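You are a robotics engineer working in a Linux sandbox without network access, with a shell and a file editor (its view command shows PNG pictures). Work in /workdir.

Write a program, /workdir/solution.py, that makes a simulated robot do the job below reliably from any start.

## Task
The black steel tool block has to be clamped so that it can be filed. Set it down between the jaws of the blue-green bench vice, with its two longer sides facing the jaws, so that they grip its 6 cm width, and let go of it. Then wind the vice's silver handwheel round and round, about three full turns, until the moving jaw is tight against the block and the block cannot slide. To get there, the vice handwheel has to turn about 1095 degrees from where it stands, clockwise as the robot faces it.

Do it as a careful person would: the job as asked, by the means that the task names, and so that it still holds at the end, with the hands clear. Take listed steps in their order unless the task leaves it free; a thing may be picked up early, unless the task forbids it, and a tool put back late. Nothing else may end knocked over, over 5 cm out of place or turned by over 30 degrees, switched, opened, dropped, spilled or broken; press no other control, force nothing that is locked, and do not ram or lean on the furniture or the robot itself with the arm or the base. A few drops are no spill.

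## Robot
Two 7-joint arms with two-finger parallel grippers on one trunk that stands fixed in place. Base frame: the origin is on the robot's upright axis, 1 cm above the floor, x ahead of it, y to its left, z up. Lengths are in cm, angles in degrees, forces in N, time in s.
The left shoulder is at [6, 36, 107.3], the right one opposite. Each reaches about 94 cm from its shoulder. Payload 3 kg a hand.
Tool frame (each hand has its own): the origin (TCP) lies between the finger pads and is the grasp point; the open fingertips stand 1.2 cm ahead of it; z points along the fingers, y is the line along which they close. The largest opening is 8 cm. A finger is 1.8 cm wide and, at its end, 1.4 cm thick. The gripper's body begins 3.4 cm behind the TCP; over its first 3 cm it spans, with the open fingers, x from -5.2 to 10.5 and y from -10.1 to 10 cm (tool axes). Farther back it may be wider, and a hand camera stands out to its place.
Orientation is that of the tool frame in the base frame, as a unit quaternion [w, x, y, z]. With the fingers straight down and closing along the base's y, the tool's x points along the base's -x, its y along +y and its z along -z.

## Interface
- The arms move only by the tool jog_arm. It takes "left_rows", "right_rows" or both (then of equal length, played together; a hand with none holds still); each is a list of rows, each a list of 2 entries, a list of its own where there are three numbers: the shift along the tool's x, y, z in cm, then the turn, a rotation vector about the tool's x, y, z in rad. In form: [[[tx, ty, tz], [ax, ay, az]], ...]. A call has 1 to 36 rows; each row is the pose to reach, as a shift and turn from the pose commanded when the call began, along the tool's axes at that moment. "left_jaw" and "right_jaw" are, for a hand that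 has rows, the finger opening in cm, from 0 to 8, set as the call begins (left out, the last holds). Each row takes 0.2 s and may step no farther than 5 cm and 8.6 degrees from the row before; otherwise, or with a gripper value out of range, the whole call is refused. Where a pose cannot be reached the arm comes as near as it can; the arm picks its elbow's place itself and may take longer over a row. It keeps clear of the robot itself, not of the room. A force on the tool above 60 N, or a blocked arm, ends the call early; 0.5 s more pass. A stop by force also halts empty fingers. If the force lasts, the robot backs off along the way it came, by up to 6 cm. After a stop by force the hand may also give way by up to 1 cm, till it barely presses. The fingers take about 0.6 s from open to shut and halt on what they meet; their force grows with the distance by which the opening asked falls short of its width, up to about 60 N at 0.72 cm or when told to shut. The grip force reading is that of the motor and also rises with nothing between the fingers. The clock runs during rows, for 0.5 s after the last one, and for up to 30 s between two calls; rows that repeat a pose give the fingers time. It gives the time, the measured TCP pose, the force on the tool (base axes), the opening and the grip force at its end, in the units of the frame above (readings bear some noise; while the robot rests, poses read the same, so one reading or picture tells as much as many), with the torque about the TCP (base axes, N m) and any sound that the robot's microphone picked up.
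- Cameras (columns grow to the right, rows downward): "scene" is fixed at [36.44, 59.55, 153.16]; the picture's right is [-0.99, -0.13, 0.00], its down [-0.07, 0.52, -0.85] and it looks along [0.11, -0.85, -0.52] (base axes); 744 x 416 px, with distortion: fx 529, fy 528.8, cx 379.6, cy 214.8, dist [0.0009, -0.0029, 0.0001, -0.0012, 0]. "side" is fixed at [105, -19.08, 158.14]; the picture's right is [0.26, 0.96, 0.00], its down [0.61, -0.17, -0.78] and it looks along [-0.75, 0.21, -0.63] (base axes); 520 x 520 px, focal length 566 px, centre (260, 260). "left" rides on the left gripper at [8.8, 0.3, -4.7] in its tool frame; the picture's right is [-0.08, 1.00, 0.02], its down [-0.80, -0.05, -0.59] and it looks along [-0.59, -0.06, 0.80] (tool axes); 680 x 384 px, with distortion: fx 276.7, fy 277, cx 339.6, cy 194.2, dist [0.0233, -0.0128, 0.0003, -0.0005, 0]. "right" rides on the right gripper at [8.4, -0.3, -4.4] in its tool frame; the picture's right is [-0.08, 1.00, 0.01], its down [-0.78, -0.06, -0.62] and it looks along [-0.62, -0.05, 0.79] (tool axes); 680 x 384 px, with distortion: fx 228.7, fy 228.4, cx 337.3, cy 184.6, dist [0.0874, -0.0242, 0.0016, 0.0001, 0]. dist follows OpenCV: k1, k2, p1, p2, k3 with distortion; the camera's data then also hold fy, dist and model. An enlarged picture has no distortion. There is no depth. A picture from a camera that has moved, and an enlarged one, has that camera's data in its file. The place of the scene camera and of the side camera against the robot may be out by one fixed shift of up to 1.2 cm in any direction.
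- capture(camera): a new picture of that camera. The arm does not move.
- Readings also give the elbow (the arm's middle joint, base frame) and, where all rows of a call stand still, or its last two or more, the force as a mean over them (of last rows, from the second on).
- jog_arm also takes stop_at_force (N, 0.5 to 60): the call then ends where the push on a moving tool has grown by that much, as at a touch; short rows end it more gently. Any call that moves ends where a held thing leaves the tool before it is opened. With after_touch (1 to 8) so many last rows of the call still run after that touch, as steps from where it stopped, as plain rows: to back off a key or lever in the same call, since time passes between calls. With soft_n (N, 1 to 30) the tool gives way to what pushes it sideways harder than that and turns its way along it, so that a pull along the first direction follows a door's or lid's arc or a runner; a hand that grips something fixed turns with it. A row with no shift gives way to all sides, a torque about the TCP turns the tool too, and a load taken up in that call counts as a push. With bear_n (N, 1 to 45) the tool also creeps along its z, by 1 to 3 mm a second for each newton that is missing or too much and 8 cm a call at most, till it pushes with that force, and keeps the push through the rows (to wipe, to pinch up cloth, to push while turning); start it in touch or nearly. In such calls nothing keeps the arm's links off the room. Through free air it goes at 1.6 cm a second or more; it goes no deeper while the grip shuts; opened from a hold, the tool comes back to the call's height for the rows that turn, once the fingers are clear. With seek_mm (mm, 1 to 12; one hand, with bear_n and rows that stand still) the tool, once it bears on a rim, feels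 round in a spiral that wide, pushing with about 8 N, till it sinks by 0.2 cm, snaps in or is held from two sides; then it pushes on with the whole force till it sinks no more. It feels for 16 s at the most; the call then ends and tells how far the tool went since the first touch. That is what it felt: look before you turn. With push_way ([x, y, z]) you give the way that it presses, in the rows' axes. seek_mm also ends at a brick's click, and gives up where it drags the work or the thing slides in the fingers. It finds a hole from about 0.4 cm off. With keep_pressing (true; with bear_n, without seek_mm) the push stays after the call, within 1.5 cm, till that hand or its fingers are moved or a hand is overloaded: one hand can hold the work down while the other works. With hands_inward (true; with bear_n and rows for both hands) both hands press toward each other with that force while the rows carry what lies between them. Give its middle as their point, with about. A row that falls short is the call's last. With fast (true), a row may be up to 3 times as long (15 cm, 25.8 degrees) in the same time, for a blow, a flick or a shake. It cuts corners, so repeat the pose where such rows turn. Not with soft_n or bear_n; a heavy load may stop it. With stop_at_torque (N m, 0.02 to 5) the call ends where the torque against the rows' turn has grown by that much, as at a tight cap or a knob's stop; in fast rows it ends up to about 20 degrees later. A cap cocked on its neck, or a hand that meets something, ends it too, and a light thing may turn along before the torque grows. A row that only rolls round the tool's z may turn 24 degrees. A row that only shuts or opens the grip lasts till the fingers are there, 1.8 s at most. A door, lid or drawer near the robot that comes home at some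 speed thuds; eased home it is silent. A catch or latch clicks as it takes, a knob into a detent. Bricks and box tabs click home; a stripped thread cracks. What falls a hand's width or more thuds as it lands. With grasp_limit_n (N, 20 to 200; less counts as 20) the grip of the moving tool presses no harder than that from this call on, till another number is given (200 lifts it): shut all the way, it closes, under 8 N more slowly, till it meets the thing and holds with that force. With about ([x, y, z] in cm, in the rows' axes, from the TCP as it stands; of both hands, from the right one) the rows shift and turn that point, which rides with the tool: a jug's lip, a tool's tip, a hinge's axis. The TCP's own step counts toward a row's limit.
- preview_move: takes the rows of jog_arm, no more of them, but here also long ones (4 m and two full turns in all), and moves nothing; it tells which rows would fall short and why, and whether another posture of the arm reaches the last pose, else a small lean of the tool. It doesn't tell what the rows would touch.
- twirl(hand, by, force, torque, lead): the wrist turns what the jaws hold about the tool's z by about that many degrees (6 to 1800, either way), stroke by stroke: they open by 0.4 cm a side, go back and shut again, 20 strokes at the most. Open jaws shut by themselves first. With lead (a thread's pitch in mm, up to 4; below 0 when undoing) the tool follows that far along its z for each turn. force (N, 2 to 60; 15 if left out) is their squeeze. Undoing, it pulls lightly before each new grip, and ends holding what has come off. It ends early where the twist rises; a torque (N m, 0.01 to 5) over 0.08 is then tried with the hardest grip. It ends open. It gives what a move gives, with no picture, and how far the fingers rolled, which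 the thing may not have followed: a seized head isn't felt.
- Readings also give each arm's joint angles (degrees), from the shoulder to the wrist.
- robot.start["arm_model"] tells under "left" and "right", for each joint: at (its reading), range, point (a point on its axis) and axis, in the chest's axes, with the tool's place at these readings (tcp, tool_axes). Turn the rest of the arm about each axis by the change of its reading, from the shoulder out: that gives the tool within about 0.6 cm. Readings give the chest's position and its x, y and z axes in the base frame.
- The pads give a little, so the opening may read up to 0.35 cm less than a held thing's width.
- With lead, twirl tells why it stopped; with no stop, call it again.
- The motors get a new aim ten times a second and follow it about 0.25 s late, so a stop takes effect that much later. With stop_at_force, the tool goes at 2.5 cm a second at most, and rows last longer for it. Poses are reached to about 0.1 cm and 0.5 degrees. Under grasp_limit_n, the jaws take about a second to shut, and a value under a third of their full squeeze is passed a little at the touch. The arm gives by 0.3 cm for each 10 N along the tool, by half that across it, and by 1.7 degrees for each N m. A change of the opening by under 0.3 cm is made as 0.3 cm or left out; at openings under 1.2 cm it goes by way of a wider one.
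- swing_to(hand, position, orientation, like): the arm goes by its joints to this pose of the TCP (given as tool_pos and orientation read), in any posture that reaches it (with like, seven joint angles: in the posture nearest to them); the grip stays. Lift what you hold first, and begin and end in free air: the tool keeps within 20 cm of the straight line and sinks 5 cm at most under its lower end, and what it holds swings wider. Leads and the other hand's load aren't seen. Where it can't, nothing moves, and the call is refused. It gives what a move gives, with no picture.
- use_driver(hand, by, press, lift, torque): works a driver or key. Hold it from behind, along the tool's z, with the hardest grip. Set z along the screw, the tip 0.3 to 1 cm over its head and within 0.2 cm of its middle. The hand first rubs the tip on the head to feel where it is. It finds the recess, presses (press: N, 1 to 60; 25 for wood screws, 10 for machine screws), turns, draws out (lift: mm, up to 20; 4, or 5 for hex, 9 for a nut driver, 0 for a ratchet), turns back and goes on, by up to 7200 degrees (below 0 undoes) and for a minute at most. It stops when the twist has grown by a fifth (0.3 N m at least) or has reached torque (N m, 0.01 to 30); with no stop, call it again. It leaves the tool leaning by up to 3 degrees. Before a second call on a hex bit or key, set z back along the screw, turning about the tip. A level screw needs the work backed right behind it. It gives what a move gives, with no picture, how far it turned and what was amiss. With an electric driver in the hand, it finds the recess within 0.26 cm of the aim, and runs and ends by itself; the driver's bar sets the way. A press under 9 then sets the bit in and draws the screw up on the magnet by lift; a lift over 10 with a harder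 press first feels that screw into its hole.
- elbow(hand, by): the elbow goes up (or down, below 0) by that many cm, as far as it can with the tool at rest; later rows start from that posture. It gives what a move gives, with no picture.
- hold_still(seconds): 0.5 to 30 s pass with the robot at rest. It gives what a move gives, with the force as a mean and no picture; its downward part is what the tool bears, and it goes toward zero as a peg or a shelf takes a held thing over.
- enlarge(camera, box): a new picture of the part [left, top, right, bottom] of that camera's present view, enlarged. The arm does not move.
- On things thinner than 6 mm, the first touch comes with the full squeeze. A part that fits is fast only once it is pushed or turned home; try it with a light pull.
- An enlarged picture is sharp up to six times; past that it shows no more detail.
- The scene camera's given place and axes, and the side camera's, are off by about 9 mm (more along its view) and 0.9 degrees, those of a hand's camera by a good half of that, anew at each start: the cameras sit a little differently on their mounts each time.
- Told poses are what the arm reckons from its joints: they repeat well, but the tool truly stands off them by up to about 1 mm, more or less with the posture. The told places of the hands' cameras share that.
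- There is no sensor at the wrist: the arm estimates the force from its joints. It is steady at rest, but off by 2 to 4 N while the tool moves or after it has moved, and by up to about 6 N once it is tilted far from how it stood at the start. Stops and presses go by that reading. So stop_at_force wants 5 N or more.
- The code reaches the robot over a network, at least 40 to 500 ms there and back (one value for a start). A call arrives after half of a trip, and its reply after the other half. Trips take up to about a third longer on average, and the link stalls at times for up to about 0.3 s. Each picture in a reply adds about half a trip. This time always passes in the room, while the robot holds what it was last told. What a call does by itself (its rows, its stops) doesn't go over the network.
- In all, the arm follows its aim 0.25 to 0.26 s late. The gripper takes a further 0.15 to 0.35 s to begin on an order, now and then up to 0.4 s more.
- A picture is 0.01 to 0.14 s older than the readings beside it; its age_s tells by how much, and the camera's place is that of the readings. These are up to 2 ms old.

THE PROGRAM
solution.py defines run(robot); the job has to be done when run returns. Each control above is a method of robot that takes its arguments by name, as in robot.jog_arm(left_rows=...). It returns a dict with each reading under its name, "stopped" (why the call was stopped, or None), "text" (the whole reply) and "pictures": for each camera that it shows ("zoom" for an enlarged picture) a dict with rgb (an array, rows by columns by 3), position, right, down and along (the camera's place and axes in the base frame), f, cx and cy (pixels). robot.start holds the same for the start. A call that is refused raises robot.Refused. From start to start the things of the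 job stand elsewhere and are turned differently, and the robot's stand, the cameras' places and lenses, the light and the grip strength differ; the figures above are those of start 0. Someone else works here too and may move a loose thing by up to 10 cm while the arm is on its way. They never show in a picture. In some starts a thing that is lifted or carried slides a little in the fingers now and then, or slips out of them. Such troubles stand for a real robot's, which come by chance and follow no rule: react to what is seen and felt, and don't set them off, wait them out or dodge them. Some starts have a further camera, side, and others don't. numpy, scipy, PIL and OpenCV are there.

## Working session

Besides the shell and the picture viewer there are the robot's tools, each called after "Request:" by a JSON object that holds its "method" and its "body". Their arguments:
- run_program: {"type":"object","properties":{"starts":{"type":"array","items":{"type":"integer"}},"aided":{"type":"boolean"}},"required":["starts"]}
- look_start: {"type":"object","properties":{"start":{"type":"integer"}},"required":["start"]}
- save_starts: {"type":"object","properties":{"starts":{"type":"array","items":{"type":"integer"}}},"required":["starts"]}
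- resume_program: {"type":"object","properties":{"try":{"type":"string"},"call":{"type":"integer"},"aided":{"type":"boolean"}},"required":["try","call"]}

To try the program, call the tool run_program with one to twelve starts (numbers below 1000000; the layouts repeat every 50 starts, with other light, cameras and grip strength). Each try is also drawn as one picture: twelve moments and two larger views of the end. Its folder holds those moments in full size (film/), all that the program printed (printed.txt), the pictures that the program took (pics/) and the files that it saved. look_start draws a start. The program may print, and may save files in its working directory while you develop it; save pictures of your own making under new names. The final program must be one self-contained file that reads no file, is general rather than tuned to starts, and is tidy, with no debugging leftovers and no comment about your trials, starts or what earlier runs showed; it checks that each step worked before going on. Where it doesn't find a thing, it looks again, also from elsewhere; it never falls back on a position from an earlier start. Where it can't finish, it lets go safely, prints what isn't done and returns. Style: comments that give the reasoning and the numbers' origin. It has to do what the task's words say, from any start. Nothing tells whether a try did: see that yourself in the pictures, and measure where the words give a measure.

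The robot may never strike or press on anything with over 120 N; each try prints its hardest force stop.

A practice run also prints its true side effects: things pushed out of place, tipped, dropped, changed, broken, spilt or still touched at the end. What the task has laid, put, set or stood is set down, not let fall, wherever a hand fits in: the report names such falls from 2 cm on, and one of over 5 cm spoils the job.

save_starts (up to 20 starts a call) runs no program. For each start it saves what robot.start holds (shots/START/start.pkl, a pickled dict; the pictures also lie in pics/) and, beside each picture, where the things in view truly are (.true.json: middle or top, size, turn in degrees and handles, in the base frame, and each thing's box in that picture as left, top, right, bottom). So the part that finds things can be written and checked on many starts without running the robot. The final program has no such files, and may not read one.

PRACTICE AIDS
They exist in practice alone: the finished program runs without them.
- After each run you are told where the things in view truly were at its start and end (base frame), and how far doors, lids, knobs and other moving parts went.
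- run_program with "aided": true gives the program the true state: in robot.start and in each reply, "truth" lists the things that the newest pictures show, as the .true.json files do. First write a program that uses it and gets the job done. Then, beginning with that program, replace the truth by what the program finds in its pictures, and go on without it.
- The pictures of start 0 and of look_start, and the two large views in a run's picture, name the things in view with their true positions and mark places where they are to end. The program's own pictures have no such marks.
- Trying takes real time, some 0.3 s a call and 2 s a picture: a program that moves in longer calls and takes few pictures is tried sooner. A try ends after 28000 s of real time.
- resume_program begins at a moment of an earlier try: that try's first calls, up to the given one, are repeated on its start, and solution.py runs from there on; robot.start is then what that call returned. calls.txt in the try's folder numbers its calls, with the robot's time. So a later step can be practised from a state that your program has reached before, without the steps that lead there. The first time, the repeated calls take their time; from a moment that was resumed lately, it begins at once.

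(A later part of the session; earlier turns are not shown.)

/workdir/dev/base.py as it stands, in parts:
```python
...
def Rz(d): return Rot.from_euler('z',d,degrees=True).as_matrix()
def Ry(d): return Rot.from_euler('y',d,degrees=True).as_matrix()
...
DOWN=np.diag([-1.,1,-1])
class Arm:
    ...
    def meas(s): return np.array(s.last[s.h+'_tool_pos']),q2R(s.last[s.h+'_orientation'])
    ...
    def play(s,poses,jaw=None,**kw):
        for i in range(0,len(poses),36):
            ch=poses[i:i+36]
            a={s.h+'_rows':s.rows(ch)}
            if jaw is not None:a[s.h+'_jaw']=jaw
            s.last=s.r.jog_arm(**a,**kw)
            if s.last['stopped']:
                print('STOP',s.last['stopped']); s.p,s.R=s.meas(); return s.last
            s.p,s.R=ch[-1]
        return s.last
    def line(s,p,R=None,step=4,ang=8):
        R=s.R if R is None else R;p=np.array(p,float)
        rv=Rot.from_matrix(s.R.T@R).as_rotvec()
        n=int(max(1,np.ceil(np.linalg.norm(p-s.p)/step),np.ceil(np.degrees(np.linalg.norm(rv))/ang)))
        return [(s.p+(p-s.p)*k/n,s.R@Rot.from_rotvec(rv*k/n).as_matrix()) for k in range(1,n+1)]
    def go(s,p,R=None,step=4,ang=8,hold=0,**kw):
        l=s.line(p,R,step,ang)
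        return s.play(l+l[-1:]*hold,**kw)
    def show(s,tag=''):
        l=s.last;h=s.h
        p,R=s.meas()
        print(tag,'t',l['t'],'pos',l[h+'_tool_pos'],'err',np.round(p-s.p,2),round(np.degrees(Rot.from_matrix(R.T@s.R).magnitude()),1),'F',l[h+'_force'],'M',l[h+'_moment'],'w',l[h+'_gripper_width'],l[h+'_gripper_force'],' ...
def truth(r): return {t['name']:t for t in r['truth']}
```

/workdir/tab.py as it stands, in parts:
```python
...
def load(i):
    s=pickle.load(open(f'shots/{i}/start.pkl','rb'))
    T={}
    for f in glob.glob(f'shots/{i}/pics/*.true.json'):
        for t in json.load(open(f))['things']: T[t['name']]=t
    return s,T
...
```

```bash
cd /workdir/runs/003_start0; ls . pics; cut -c1-400 printed.txt; cat calls.txt | cut -c1-200; python3 -c "
import pickle
from PIL import Image
o=pickle.load(open('views.pkl','rb'))
ims=[]
for r in o:
    for c,p in r['pictures'].items(): print(c,p['rgb'].shape,p['f'],p['cx'],p['cy'],list(p)); ims.append(Image.fromarray(p['rgb']))
M=Image.new('RGB',(1360,384*3))
for k,im in enumerate(ims[:6]): M.paste(im,(k%2*680,k//2*384))
M.save('/tmp/a.png')
z=[ims[6],ims[8],ims[9]]
M=Image.new('RGB',(sum(i.size[0] for i in z),max(i.size[1] for i in z)));x=0
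for i in z: M.paste(i,(x,0));x+=i.size[0]
M.save('/tmp/b.png')
"
```

```text
.:
calls.txt
film
film.png
pics
printed.txt
solution.py
views.pkl

pics:
000_left.json
000_left.png
000_right.json
000_right.png
000_scene.json
000_scene.png
000_side.json
000_side.png
002_left.json
002_left.png
004_left.json
004_left.png
007_left.json
007_left.png
009_left.json
009_left.png
012_left.json
012_left.png
014_left.json
014_left.png
015_zoom.json
015_zoom.png
018_left.json
018_left.png
019_zoom.json
019_zoom.png
020_zoom.json
020_zoom.png
[{'name': 'tool block', 'centre': [67.1, 6.5, 90.2], 'size': [7.3, 6.2, 6.2], 'yaw': -36.0, 'tilt': 0, 'foot_top_z': [87.1, 93.3]}, {'name': 'vice jaws', 'top': [64.0, -14.5, 92.9], 'size': [10.4, 8.1], 'yaw': -94.0}, {'name': 'vice handwheel', 'centre': [48.3, -13.4, 95.1], 'handles': [[45.0, -13.1, 98.4]], 'moves': 'turns', 'axis': [1.0, -0.07, 0.0], 'pivot': [50.7, -13.6, 94.7], 'now': 0.0, 'sh
t: 2.1
left_tool_pos: [60.64, -0.99, 122.36]
left_orientation: [-0.122, 0.017, 0.992, 0.005]
left_force: [1.8, 0.2, 2.2]
left_moment: [0.03, 0.08, -0.04]
left_gripper_width: 8.0
left_gripper_force: 0.1
left_joint angles: [28.2, 44.2, 10.2, 27.5, 0.6, 120.5, 34.5]
left_elbow: [29.91, 21.5, 124.31]
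left hand out of reach, approached as far as the arm can: row 6 (row 6: the arm is stretched; short by 3.9 cm and 3.0 degrees)
right_tool_pos: [51.61, -25.78, 127.32]
right_orientation: [0.001, 0.0, 1.0, 0.0]
right_force: [-0.4, 2.3, -1.6]
right_moment: [-0.37, -0.23, 0.21]
right_gripper_width: 8.0
right_gripper_force: 0.1
right_joint angles: [5.9, -15.7, 5.7, 105.9, 1.5, 89.7, 11.3]
right_elbow: [5.3, -35.31, 139.9]
left joints allow a turn about the tool's z of: [250.0, -80.0]
chest position: [0.02, -0.01, 107.29]
chest axes: [[1.0, -0.0001, -0.0001], [0.0001, 1.0, 0.0001], [0.0001, -0.0001, 1.0]]
 t 2.1 pos [60.64, -0.99, 122.36] err [-3.36 13.51  7.46] 11.2 F [1.8, 0.2, 2.2] M [0.03, 0.08, -0.04] w 8.0 0.1 q [28.2, 44.2, 10.2, 27.5, 0.6, 120.5, 34.5]
[]
taken
 t 4.5 pos [48.37, -0.42, 111.81] err [-1.66 13.1   4.91] 11.2 F [0.7, -0.9, 4.1] M [0.34, 0.04, 0.06] w 8.0 0.1 q [25.5, 7.4, 13.1, 100.7, 6.5, 83.4, 35.3]
[]
 t 6.8 pos [41.33, -0.11, 106.39] err [-0.72 12.86  3.49] 11.2 F [1.2, 1.1, 3.2] M [0.08, 0.19, -0.01] w 8.0 0.0 q [24.3, -16.0, 24.5, 142.9, -29.6, 33.3, 69.3]
[]
 t 10.3 pos [48.83, 11.59, 111.96] err [-2.04 13.14  5.06] 11.2 F [0.0, 0.5, 2.9] M [0.03, 0.05, -0.05] w 8.0 0.0 q [53.7, -21.5, -24.5, 137.2, -0.7, 46.1, -64.2]
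[]
 t 12.2 pos [62.62, 11.0, 114.63] err [-2.22 13.53  7.73] 11.0 F [-1.0, -1.0, 2.5] M [0.25, -0.05, 0.02] w 8.0 0.1 q [53.2, 2.4, -32.3, 109.3, 14.4, 54.6, -79.7]
[]
 t 15.9 pos [65.45, 20.06, 110.39] err [-1.65 13.56  8.19] 11.3 F [1.8, -1.3, 3.3] M [0.18, -0.02, -0.01] w 8.0 0.1 q [49.4, 20.8, -42.2, 90.2, 15.9, 83.4, 6.8]
[]
1.61 times; it has an f, cx and cy of its own
 t 18.0 pos [60.5, 19.86, 104.3] err [-0.6  13.36  7.1 ] 11.0 F [-0.7, -0.4, 2.0] M [0.09, 0.0, 0.1] w 8.0 0.1 q [60.4, 0.6, -43.4, 125.4, -3.7, 43.9, 21.4]
[]
{'stopped': None, 'text': 'left hand would fall short: row 2 (row 2: the arm is stretched; short by 45.8 cm and 0.0 degrees; no clear posture reaches the last pose from here)', 'left hand would fall short': 'row 2 (row 2: the arm is stretched; short by 45.8 cm and 0.0 degrees; no clear posture reaches the last pose from here)', 'truth': [{'name': 'tool block', 'centre': [67.1, 6.5, 90.2], 'size': 
1 2.1 s jog_arm
2 2.4 s capture
3 4.5 s jog_arm
4 4.8 s capture
5 6.8 s jog_arm
6 7.1 s capture
7 10.3 s jog_arm
8 10.6 s capture
9 12.2 s jog_arm
10 12.5 s capture
11 15.9 s jog_arm
12 16.2 s capture
13 16.6 s enlarge
14 18.0 s jog_arm
15 18.2 s capture
16 18.7 s enlarge
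17 19.1 s enlarge
18 19.4 s preview_move
left (384, 680, 3) 276.7 339.6 194.2 ['position', 'right', 'down', 'along', 'f', 'cx', 'cy', 'fy', 'dist', 'model', 'age_s', 'rgb']
left (384, 680, 3) 276.7 339.6 194.2 ['position', 'right', 'down', 'along', 'f', 'cx', 'cy', 'fy', 'dist', 'model', 'age_s', 'rgb']
left (384, 680, 3) 276.7 339.6 194.2 ['position', 'right', 'down', 'along', 'f', 'cx', 'cy', 'fy', 'dist', 'model', 'age_s', 'rgb']
left (384, 680, 3) 276.7 339.6 194.2 ['position', 'right', 'down', 'along', 'f', 'cx', 'cy', 'fy', 'dist', 'model', 'age_s', 'rgb']
left (384, 680, 3) 276.7 339.6 194.2 ['position', 'right', 'down', 'along', 'f', 'cx', 'cy', 'fy', 'dist', 'model', 'age_s', 'rgb']
left (384, 680, 3) 276.7 339.6 194.2 ['position', 'right', 'down', 'along', 'f', 'cx', 'cy', 'fy', 'dist', 'model', 'age_s', 'rgb']
zoom (385, 680, 3) 446.1 339.1 215.0 ['position', 'right', 'down', 'along', 'f', 'cx', 'cy', 'age_s', 'rgb']
left (384, 680, 3) 276.7 339.6 194.2 ['position', 'right', 'down', 'along', 'f', 'cx', 'cy', 'fy', 'dist', 'model', 'age_s', 'rgb']
zoom (385, 680, 3) 446.1 339.1 215.0 ['position', 'right', 'down', 'along', 'f', 'cx', 'cy', 'age_s', 'rgb']
zoom (417, 744, 3) 1020.6 534.7 28.4 ['position', 'right', 'down', 'along', 'f', 'cx', 'cy', 'age_s', 'rgb']
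```

View /tmp/a.png

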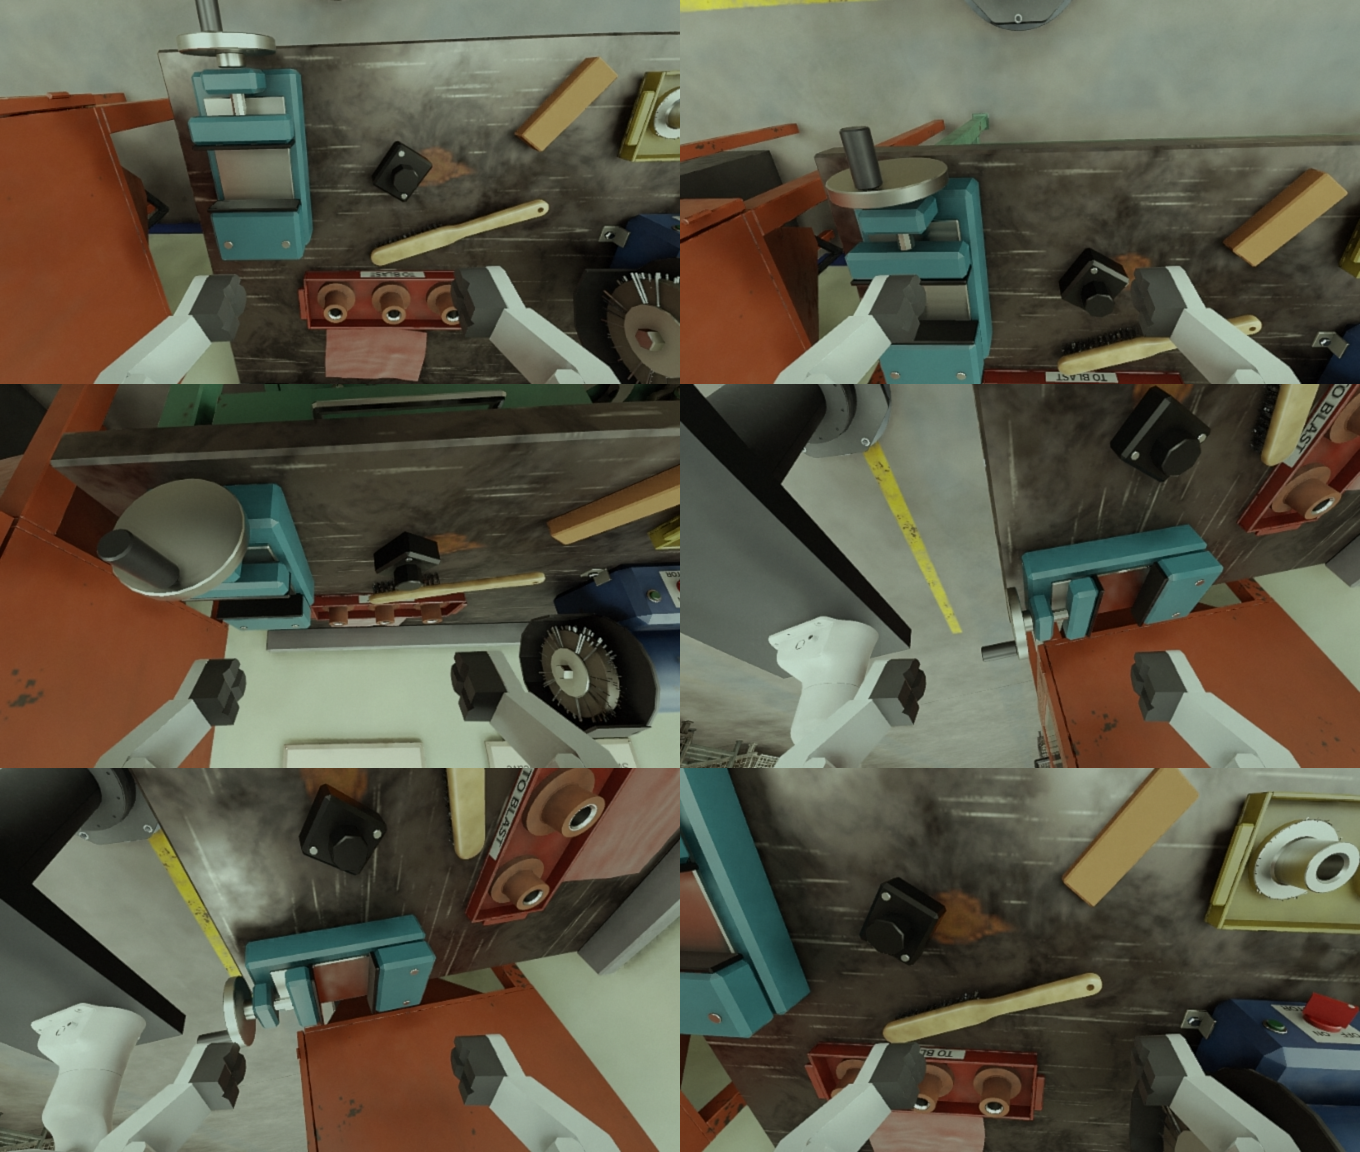

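View /tmp/b.png

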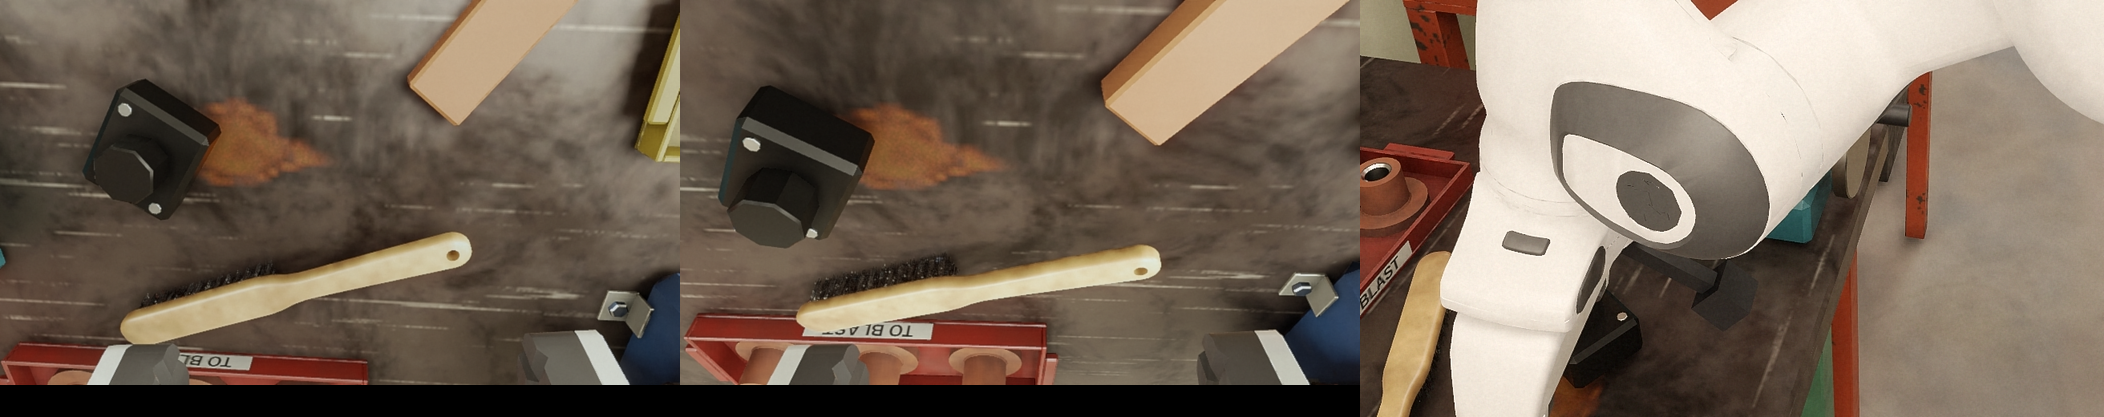

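```bash
cd /workdir; python3 - <<'E'
s=open('dev/base.py').read()
s=s.replace("""            if s.last['stopped']:
                print('STOP',s.last['stopped']);""","""            odd=[(k,v) for k,v in s.last.items() if 'reach' in k]
            if s.last['stopped'] or odd:
                print('STOP',s.last['stopped'],odd);""")
open('dev/base.py','w').write(s)
E
cat dev/base.py > solution.py; cat >> solution.py <<'E'
def run(robot):
    T=truth(robot.start)
    j=T['vice jaws'];s=j['size'][0]/10;yaw=j['yaw']+90;J=np.array(j['top']);V=Rz(yaw)
    B=np.array(T['tool block']['centre'])
    a=Arm(robot,'right');out=[]
    l=Arm(robot,'left');l.go([40,45,130])
    def snap():
        a.show()
        r=robot.capture(camera='right');r['pose']=a.meas();out.append(r)
    a.go(J+V@[-3,0,22],V@Ry(30)@DOWN);snap()
    a.go(J+V@[0,0,13],V@Ry(35)@DOWN);snap()
    a.go(J+V@[-10,0,12],V@Ry(35)@DOWN);snap()
    a.go(J+V@[-14,0,14],V@DOWN);snap()
    a.go(J+V@[-22,0,10],V@Ry(-20)@DOWN);snap()
    a.go(J+V@[-12,10,12],V@Rz(-90)@Ry(-15)@DOWN);snap()
    a.go(J+V@[0,8,12],V@Rz(-90)@Ry(-10)@DOWN);snap()
    a.go(B+[-3,-3,12],Rz(30)@DOWN);snap()
    a.go(B+[0,0,7],Rz(30)@DOWN);snap()
    a.go(B+[0,0,7],Rz(-36)@DOWN);snap()
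    a.go(B+[0,0,7],Rz(54)@DOWN);snap()
    a.go(B+[-8,-4,6],Rz(20)@Ry(-20)@DOWN);snap()
    pickle.dump(out,open('views.pkl','wb'))
    # crank test
    h=T['vice handwheel'];P=np.array(h['pivot']);H=np.array(h['handles'][0]);r=3.6*s
    C=H-[0,0,r];R=V@Ry(-40)@DOWN
    a.go(B+[-8,-4,16])
    a.go(H-8*R[:,2],R,jaw=5);a.show()
    a.go(H,step=2);snap()
    a.go(H,jaw=0,grasp_limit_n=25);print(a.last['text']);snap()
    for k in range(12):
        th=np.radians(k*30+np.array([10,20,30,30,30]))
        a.play([(C+V@[0,-r*np.sin(t),r*np.cos(t)],R) for t in th]);a.show(k)
        if k%2: 
            c=robot.capture(camera='right');print(truth(c).get('vice handwheel'))
    a.go(a.p,jaw=5)
    a.go(a.p-8*R[:,2])
E
```

```text
(no output)
```

Request:
{"method": "run_program", "body": {"starts": [0], "aided": true}}

```text
start 0: the program crashed; ended at 59 s after 45 calls; force stops 4, the hardest at 81 N; side effects: vice screw is still touched; picture: runs/004_start0/film.png
truly, at the start (base frame, cm): tool block middle [67.1, 6.5, 90.2], turned -36.0 degrees; vice jaws top [64.0, -14.5, 92.9], turned -94.0 degrees; vice handwheel middle [48.3, -13.4, 95.1], turned to 0.0 degrees (shut 0.0, open 360.0); vice jaw middle [58.0, -14.1, 94.7], slid to 0.0 (shut -1.6, open 2.6); blast cabinet door middle [50.3, -63.7, 110.4], turned to 0.0 degrees (shut 0.0, open 110.0)
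truly, at the end (base frame, cm): tool block middle [67.1, 6.5, 90.2], turned -36.0 degrees; vice jaws top [64.0, -14.5, 92.9], turned -94.0 degrees; vice handwheel middle [48.3, -13.1, 94.4], turned to 216.2 degrees (shut 0.0, open 360.0); vice jaw middle [58.4, -14.1, 94.7], slid to 0.37 (shut -1.6, open 2.6); finishing bench right drawer middle [73.2, 4.6, 74.1], slid to 0.0 (shut 0.0, open 38.5); wire brush middle [77.9, 14.3, 89.2], turned -73.0 degrees; oilstone middle [59.8, 29.0, 88.3], turned -41.0 degrees
truly, parts that move: vice handwheel turns from 0 (shut) to 360 (open) degrees: 0 at the start, -1 to 216.2 on the way, 216.2 at the end; vice jaw slides from -16 (shut) to 26 (open) mm: 0 at the start, 0 to 3.7 on the way, 3.7 at the end; blast cabinet door turns from 0 (shut) to 110 (open) degrees: 0 at the start, 0 to 0 on the way, 0 at the end; finishing bench right drawer slides from 0 (shut) to 385 (open) mm: 0 at the start, 0 to 0 on the way, 0 at the end; wire wheel brush turns from 0 (shut) to 360 (open) degrees: 0 at the start, 0 to 0 on the way, 0 at the end
in row 4 (right hand): the force on the tool passed its limit at 64 N (the readings are from after the stop); the commanded pose is now the measured one []
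5 t 54.7 pos [44.86, -14.56, 89.41] err [0. 0. 0.] 0.0 F [2.7, -1.1, -13.0] M [-0.39, -0.18, -0.03] w 0.99 8.8 q [-52.0, -48.8, 108.0, 149.6, 108.4, 9.1, -31.7]
{'name': 'vice handwheel', 'centre': [48.3, -13.5, 94.3], 'handles': [[44.9, -14.6, 91.2]], 'moves': 'turns', 'axis': [1.0, -0.07, 0.0], 'pivot': [50.7, -13.6, 94.7], 'now': 157.3, 'shut_open': [0.0, 360.0]}
STOP stopped in row 2 (right hand): the force on the tool passed its limit at 81 N (the readings are from after the stop); the commanded pose is now the measured one []
6 t 56.2 pos [44.72, -13.93, 88.98] err [0. 0. 0.] 0.0 F [-3.9, 5.5, -15.4] M [-0.65, -0.19, -0.3] w 0.5 0.7 q [-52.4, -48.5, 108.5, 149.1, 108.4, 9.8, -32.6]
STOP stopped in row 2 (right hand): the force on the tool passed its limit at 68 N (the readings are from after the stop); the commanded pose is now the measured one []
7 t 57.3 pos [44.84, -11.53, 89.29] err [0. 0. 0.] 0.0 F [-6.0, 10.8, -1.9] M [-0.95, -0.5, -0.34] w 0.0 45.8 q [-52.7, -46.4, 109.7, 148.1, 96.8, 8.0, -21.6]
{'name': 'vice handwheel', 'centre': [48.3, -13.4, 94.3], 'handles': [[45.0, -13.2, 91.0]], 'moves': 'turns', 'axis': [1.0, -0.07, 0.0], 'pivot': [50.7, -13.6, 94.7], 'now': 179.5, 'shut_open': [0.0, 360.0]}
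STOP stopped in row 3 (right hand): the force on the tool passed its limit at 72 N (the readings are from after the stop); the commanded pose is now the measured one []
8 t 58.9 pos [44.79, -10.94, 89.72] err [0. 0. 0.] 0.0 F [2.0, 4.8, -5.4] M [-0.61, -0.55, -0.03] w 0.0 46.0 q [-51.0, -47.0, 107.8, 148.3, 94.5, 10.2, -19.8]
Traceback (most recent call last):
  File "solution.py", line 73, in run
    a.play([(C+V@[0,-r*np.sin(t),r*np.cos(t)],R) for t in th]);a.show(k)
    ~~~~~~^^^^^^^^^^^^^^^^^^^^^^^^^^^^^^^^^^^^^^^^^^^^^^^^^^^^
  File "solution.py", line 23, in play
    s.last=s.r.jog_arm(**a,**kw)
           ~~~~~~~~~~~^^^^^^^^^^
Refused: row 1 steps farther than a row can; nothing moved
```

```bash
cd /workdir/runs/004_start0; cut -c1-260 printed.txt | head -50; python3 -c "
import pickle
from PIL import Image
o=pickle.load(open('views.pkl','rb'))
ims=[]
for r in o:
    for c,p in r['pictures'].items(): ims.append(Image.fromarray(p['rgb']))
M=Image.new('RGB',(680*3,384*4))
for k,im in enumerate(ims[:12]): M.paste(im,(k%3*680,k//3*384))
M.save('/tmp/a.png')
"; ls pics
```

```text
 t 5.0 pos [60.93, -14.32, 114.92] err [-0.08 -0.03  0.02] 0.2 F [-1.0, 2.3, -0.6] M [-0.18, 0.08, 0.15] w 8.0 0.0 q [10.4, 27.7, 9.9, 67.0, 7.9, 113.2, 25.5]
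 t 6.8 pos [64.0, -14.58, 105.96] err [ 0.   -0.08  0.06] 0.4 F [-1.1, 2.4, 0.0] M [-0.21, 0.04, 0.21] w 8.0 0.0 q [10.1, 38.5, 9.3, 63.0, 7.6, 111.1, 23.9]
 t 9.2 pos [54.07, -13.77, 104.88] err [ 0.05  0.03 -0.02] 0.3 F [-0.8, 0.9, 0.1] M [-0.03, 0.08, 0.09] w 8.0 0.0 q [10.2, 18.5, 10.6, 96.1, 10.7, 97.6, 23.7]
 t 11.2 pos [50.11, -13.5, 106.84] err [ 0.08  0.02 -0.06] 0.2 F [-1.0, 2.3, -0.2] M [-0.26, -0.05, -0.12] w 8.0 0.0 q [13.5, -9.0, 13.1, 129.0, 2.4, 59.7, 29.0]
 t 13.1 pos [42.11, -12.95, 102.9] err [0.06 0.02 0.  ] 0.2 F [-1.1, 1.1, -0.4] M [-0.09, -0.32, -0.16] w 8.0 0.1 q [14.5, -25.9, 21.5, 155.6, -5.7, 33.1, 43.7]
 t 18.0 pos [52.74, -3.64, 104.93] err [0.01 0.05 0.03] 0.2 F [-1.7, 0.3, -1.2] M [-0.17, -0.23, 0.03] w 8.0 0.0 q [-73.9, -63.4, 84.4, 103.5, 48.0, 90.4, 95.8]
 t 20.7 pos [64.53, -6.49, 104.93] err [-0.03  0.03  0.03] 0.3 F [-1.4, 2.7, -0.8] M [-0.33, -0.15, 0.05] w 8.0 0.0 q [-96.4, -61.2, 93.5, 85.9, 50.9, 89.3, 93.0]
 t 25.0 pos [64.12, 3.47, 102.16] err [ 0.02 -0.03 -0.04] 0.1 F [-0.9, 1.0, -2.0] M [-0.2, -0.2, -0.09] w 8.0 0.1 q [-101.7, -49.6, 114.6, 80.8, 45.1, 77.9, -18.6]
 t 26.4 pos [67.04, 6.55, 97.28] err [-0.06  0.05  0.08] 0.0 F [0.2, 1.9, -0.2] M [-0.13, -0.03, -0.1] w 8.0 0.1 q [-109.8, -58.0, 119.9, 69.2, 48.7, 78.1, -15.7]
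 t 29.3 pos [67.1, 6.53, 97.16] err [ 0.    0.03 -0.04] 0.4 F [-1.6, 2.1, -0.6] M [-0.32, -0.09, 0.06] w 8.0 0.0 q [-107.3, -62.7, 112.3, 68.7, 56.3, 81.4, 48.5]
 t 32.8 pos [67.11, 6.58, 97.2] err [0.01 0.08 0.  ] 0.3 F [-2.1, 1.5, -0.6] M [-0.11, -0.3, 0.02] w 8.0 0.1 q [-110.9, -56.8, 122.4, 69.1, 46.3, 77.1, -39.1]
 t 34.9 pos [59.04, 2.51, 96.17] err [-0.06  0.01 -0.03] 0.5 F [-1.1, 3.1, -1.7] M [-0.32, -0.31, -0.11] w 8.0 0.0 q [-79.2, -46.0, 109.6, 113.2, 58.6, 41.0, -18.1]
 t 38.6 pos [39.86, -12.73, 104.55] err [-0.01  0.01  0.02] 0.3 F [-0.8, 3.9, -3.1] M [-0.58, -0.44, -0.24] w 4.99 0.0 q [-18.6, -66.9, 71.4, 161.4, 61.2, 33.9, 6.2]
 t 40.4 pos [44.93, -13.09, 98.39] err [-0.07  0.01 -0.01] 0.2 F [-1.9, 2.6, -2.2] M [-0.68, -0.37, -0.15] w 4.99 0.1 q [-35.3, -52.1, 87.0, 155.7, 73.9, 17.2, -5.6]
t: 43.6
left_tool_pos: [39.96, 44.97, 129.99]
left_orientation: [0.0, 0.0, 1.0, 0.0]
left_force: [0.2, 0.7, 2.2]
left_mean force: [0.19, 0.81, 2.18]
left_moment: [0.09, 0.0, 0.06]
left_gripper_width: 8.0
left_gripper_force: 0.1
left_joint angles: [5.2, -35.3, -12.8, 117.3, -7.4, 97.3, -6.3]
left_elbow: [-5.5, 38.91, 137.69]
right_tool_pos: [44.93, -13.13, 98.41]
right_orientation: [0.342, 0.033, 0.939, -0.013]
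right_force: [-0.4, 2.3, -2.4]
right_mean force: [-1.31, 2.42, -2.33]
right_moment: [-0.72, -0.37, -0.34]
right_gripper_width: 2.06
right_gripper_force: 24.0
right_joint angles: [-35.2, -52.2, 86.9, 155.7, 73.8, 17.3, -5.4]
right_elbow: [-9.41, -14.99, 127.01]
right joints allow a turn about the tool's z of: [130.0, -300.0]
chest position: [0.0, -0.0, 107.29]
chest axes: [[1.0, 0.0, 0.0], [0.0, 1.0, 0.0], [0.0, 0.0, 1.0]]
 t 43.6 pos [44.93, -13.13, 98.41] err [-0.07 -0.03  0.01] 0.1 F [-0.4, 2.3, -2.4] M [-0.72, -0.37, -0.34] w 2.06 24.0 q [-35.2, -52.2, 86.9, 155.7, 73.8, 17.3, -5.4]
0 t 45.7 pos [44.85, -14.64, 98.02] err [-0.02  0.33  0.12] 0.3 F [-1.7, 9.8, 0.5] M [-0.21, -0.29, -0.32] w 2.06 24.2 q [-35.3, -49.5, 86.6, 157.1, 76.6, 14.6, -9.4]
1 t 47.4 pos [44.74, -16.17, 96.77] err [-0.03  0.16  0.24] 0.2 F [-0.1, 6.5, 1.9] M [-0.43, -0.38, -0.22] w 2.05 23.0 q [-37.1, -45.3, 88.8, 157.8, 82.0, 9.9, -15.7]
{'name': 'vice handwheel', 'centre': [48.2, -13.7, 94.9], 'handles': [[44.8, -16.1, 96.9]], 'moves': 'turns', 'axis': [1.0, -0.07, 0.0], 'pivot': [50.7, -13.6, 94.7], 'now': 53.1, 'shut_open': [0.0, 360.0]}
2 t 49.5 pos [44.7, -16.84, 94.83] err [-0.04 -0.01  0.17] 0.2 F [-1.1, 2.7, 2.7] M [-0.32, -0.42, -0.28] w 2.03 22.3 q [-41.9, -42.1, 94.4, 156.2, 92.3, 5.9, -25.5]
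3 t 51.2 pos [44.71, -16.82, 92.92] err [-0.06 -0.49  0.14] 0.5 F [-4.9, -9.3, 2.0] M [-0.43, -0.45, -0.02] w 2.03 21.3 q [-46.3, -44.5, 99.8, 154.0, 102.0, 6.9, -32.1]
{'name': 'vice handwheel', 'centre': [48.2, -13.8, 94.6], 'handles': [[44.7, -16.8, 93.9]], 'moves': 'turns', 'axis': [1.0, -0.07, 0.0], 'pivot': [50.7, -13.6, 94.7], 'now': 102.5, 'shut_open': [0.0, 360.0]}
4 t 53.3 pos [44.77, -16.04, 90.93] err [-0.1  -1.07 -0.48] 1.4 F [-8.2, -26.7, -13.4] M [0.03, -0.64, -0.17] w 1.84 23.2 q [-49.4, -48.3, 104.3, 151.8, 108.3, 9.0, -33.9]
STOP stopped in row 4 (right hand): the force on the tool passed its limit at 64 N (the readings are from after the stop); the commanded pose is now the measured one []
5 t 54.7 pos [44.86, -14.56, 89.41] err [0. 0. 0.] 0.0 F [2.7, -1.1, -13.0] M [-0.39, -0.18, -0.03] w 0.99 8.8 q [-52.0, -48.8, 108.0, 149.6, 108.4, 9.1, -31.7]
{'name': 'vice handwheel', 'centre': [48.3, -13.5, 94.3], 'handles': [[44.9, -14.6, 91.2]], 'moves': 'turns', 'axis': [1.0, -0.07, 0.0], 'pivot': [50.7, -13.6, 94.7], 'now': 157.3, 'shut_open': [0.0, 360.0]}
STOP stopped in row 2 (right hand): the force on the tool passed its limit at 81 N (the readings are from after the stop); the commanded pose is now the measured one []
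6 t 56.2 pos [44.72, -13.93, 88.98] err [0. 0. 0.] 0.0 F [-3.9, 5.5, -15.4] M [-0.65, -0.19, -0.3] w 0.5 0.7 q [-52.4, -48.5, 108.5, 149.1, 108.4, 9.8, -32.6]
STOP stopped in row 2 (right hand): the force on the tool passed its limit at 68 N (the readings are from after the stop); the commanded pose is now the measured one []
000_left.json
000_left.png
000_right.json
000_right.png
000_scene.json
000_scene.png
000_side.json
000_side.png
003_right.json
003_right.png
006_right.json
006_right.png
008_right.json
008_right.png
011_right.json
011_right.png
013_right.json
013_right.png
016_right.json
016_right.png
018_right.json
018_right.png
021_right.json
021_right.png
023_right.json
023_right.png
025_right.json
025_right.png
028_right.json
028_right.png
030_right.json
030_right.png
035_right.json
035_right.png
037_right.json
037_right.png
041_right.json
041_right.png
045_right.json
045_right.png
049_right.json
049_right.png
052_right.json
052_right.png
```

View /tmp/a.png

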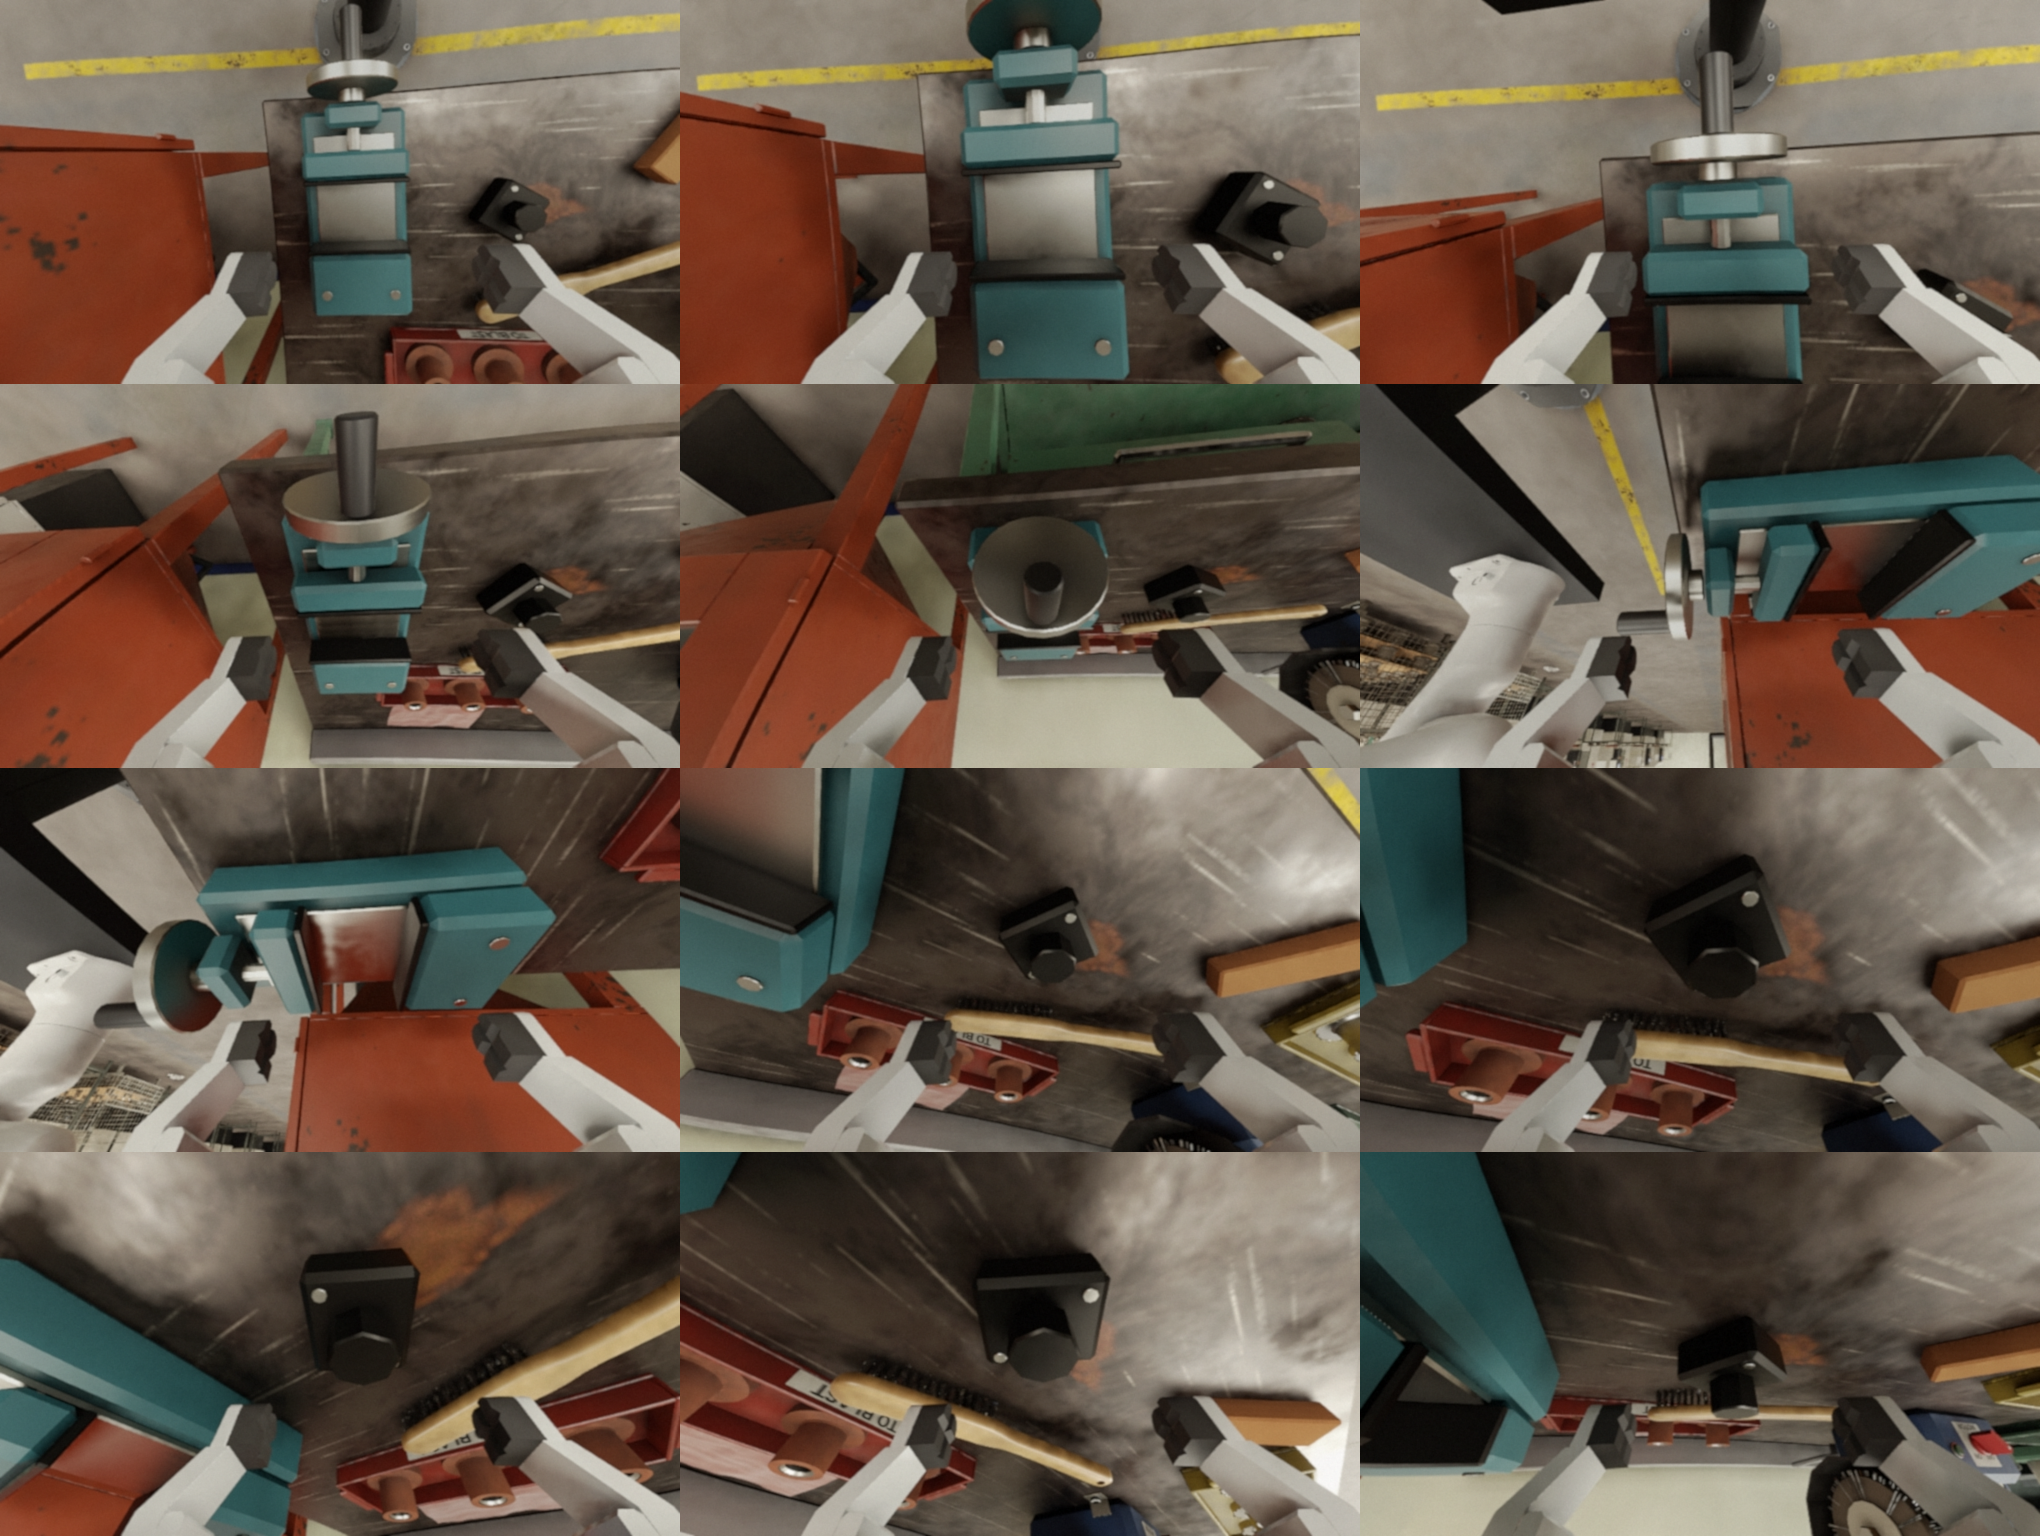

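```bash
cd /workdir; cat > dev/cam.py <<'E'
import numpy as np, cv2
def Kof(p): return np.array([[p['f'],0,p['cx']],[0,p.get('fy',p['f']),p['cy']],[0,0,1.]])
def Rof(p): return np.array([p['right'],p['down'],p['along']]).T
def dist(p): return np.array(p.get('dist',np.zeros(5)),float)
def proj(p,X):
    c=(np.asarray(X,float).reshape(-1,3)-p['position'])@Rof(p)
    return cv2.projectPoints(c,np.zeros(3),np.zeros(3),Kof(p),dist(p))[0].reshape(-1,2)
def ray(p,uv):
    n=cv2.undistortPoints(np.array(uv,float).reshape(-1,1,2),Kof(p),dist(p)).reshape(2)
    d=Rof(p)@np.r_[n,1];return d/np.linalg.norm(d)
def tri(obs):
    A=np.zeros((3,3));b=np.zeros(3)
    for p,uv in obs:
        d=ray(p,uv);M=np.eye(3)-np.outer(d,d);A+=M;b+=M@p['position']
    return np.linalg.solve(A,b)
E
python3 - <<'E'
import pickle,cv2,numpy as np
o=pickle.load(open('/workdir/runs/004_start0/views.pkl','rb'))
P=[r['pictures']['right'] for r in o]
def crop(k,x0,y0,x1,y1,z=3):
    im=cv2.resize(P[k]['rgb'][y0:y1,x0:x1,::-1],None,fx=z,fy=z,interpolation=cv2.INTER_CUBIC)
    im=(255*(im/255.)**0.7).astype(np.uint8)
    for x in range((x0//20+1)*20,x1,20):
        X=int((x-x0+.5)*z);cv2.line(im,(X,0),(X,6),(0,255,255));cv2.putText(im,str(x),(X-12,18),0,.4,(0,255,255))
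        for y in range((y0//20+1)*20,y1,20): cv2.circle(im,(X,int((y-y0+.5)*z)),1,(0,255,255))
    for y in range((y0//20+1)*20,y1,20):
        Y=int((y-y0+.5)*z);cv2.putText(im,str(y),(0,Y+4),0,.4,(0,255,255))
    return im
a=np.hstack([crop(1,260,0,470,384),crop(2,260,0,470,384)])
b=np.vstack([crop(6,80,70,580,280)]);b=np.pad(b,((0,0),(0,0),(0,0)))
a=np.pad(a,((0,0),(0,b.shape[1]-a.shape[1]),(0,0)))
cv2.imwrite('/tmp/a.png',np.vstack([a,b]))
import collections
print(collections.Counter((c,p.get('model'),p['rgb'].shape) for i in range(40) for c,p in pickle.load(open(f'/workdir/shots/{i}/start.pkl','rb'))['pictures'].items()))
D=np.array([p['dist'] for i in range(40) for c,p in pickle.load(open(f'/workdir/shots/{i}/start.pkl','rb'))['pictures'].items() if c in('left','right')]);print(D.min(0),D.max(0))
E
```

```text
Counter({('scene', 'radial', (416, 744, 3)): 40, ('right', 'radial', (384, 680, 3)): 40, ('left', 'radial', (384, 680, 3)): 40, ('side', None, (520, 520, 3)): 40})
[ 0.0127 -0.0388 -0.0016 -0.0029  0.    ] [0.0887 0.0176 0.0026 0.0021 0.    ]
```

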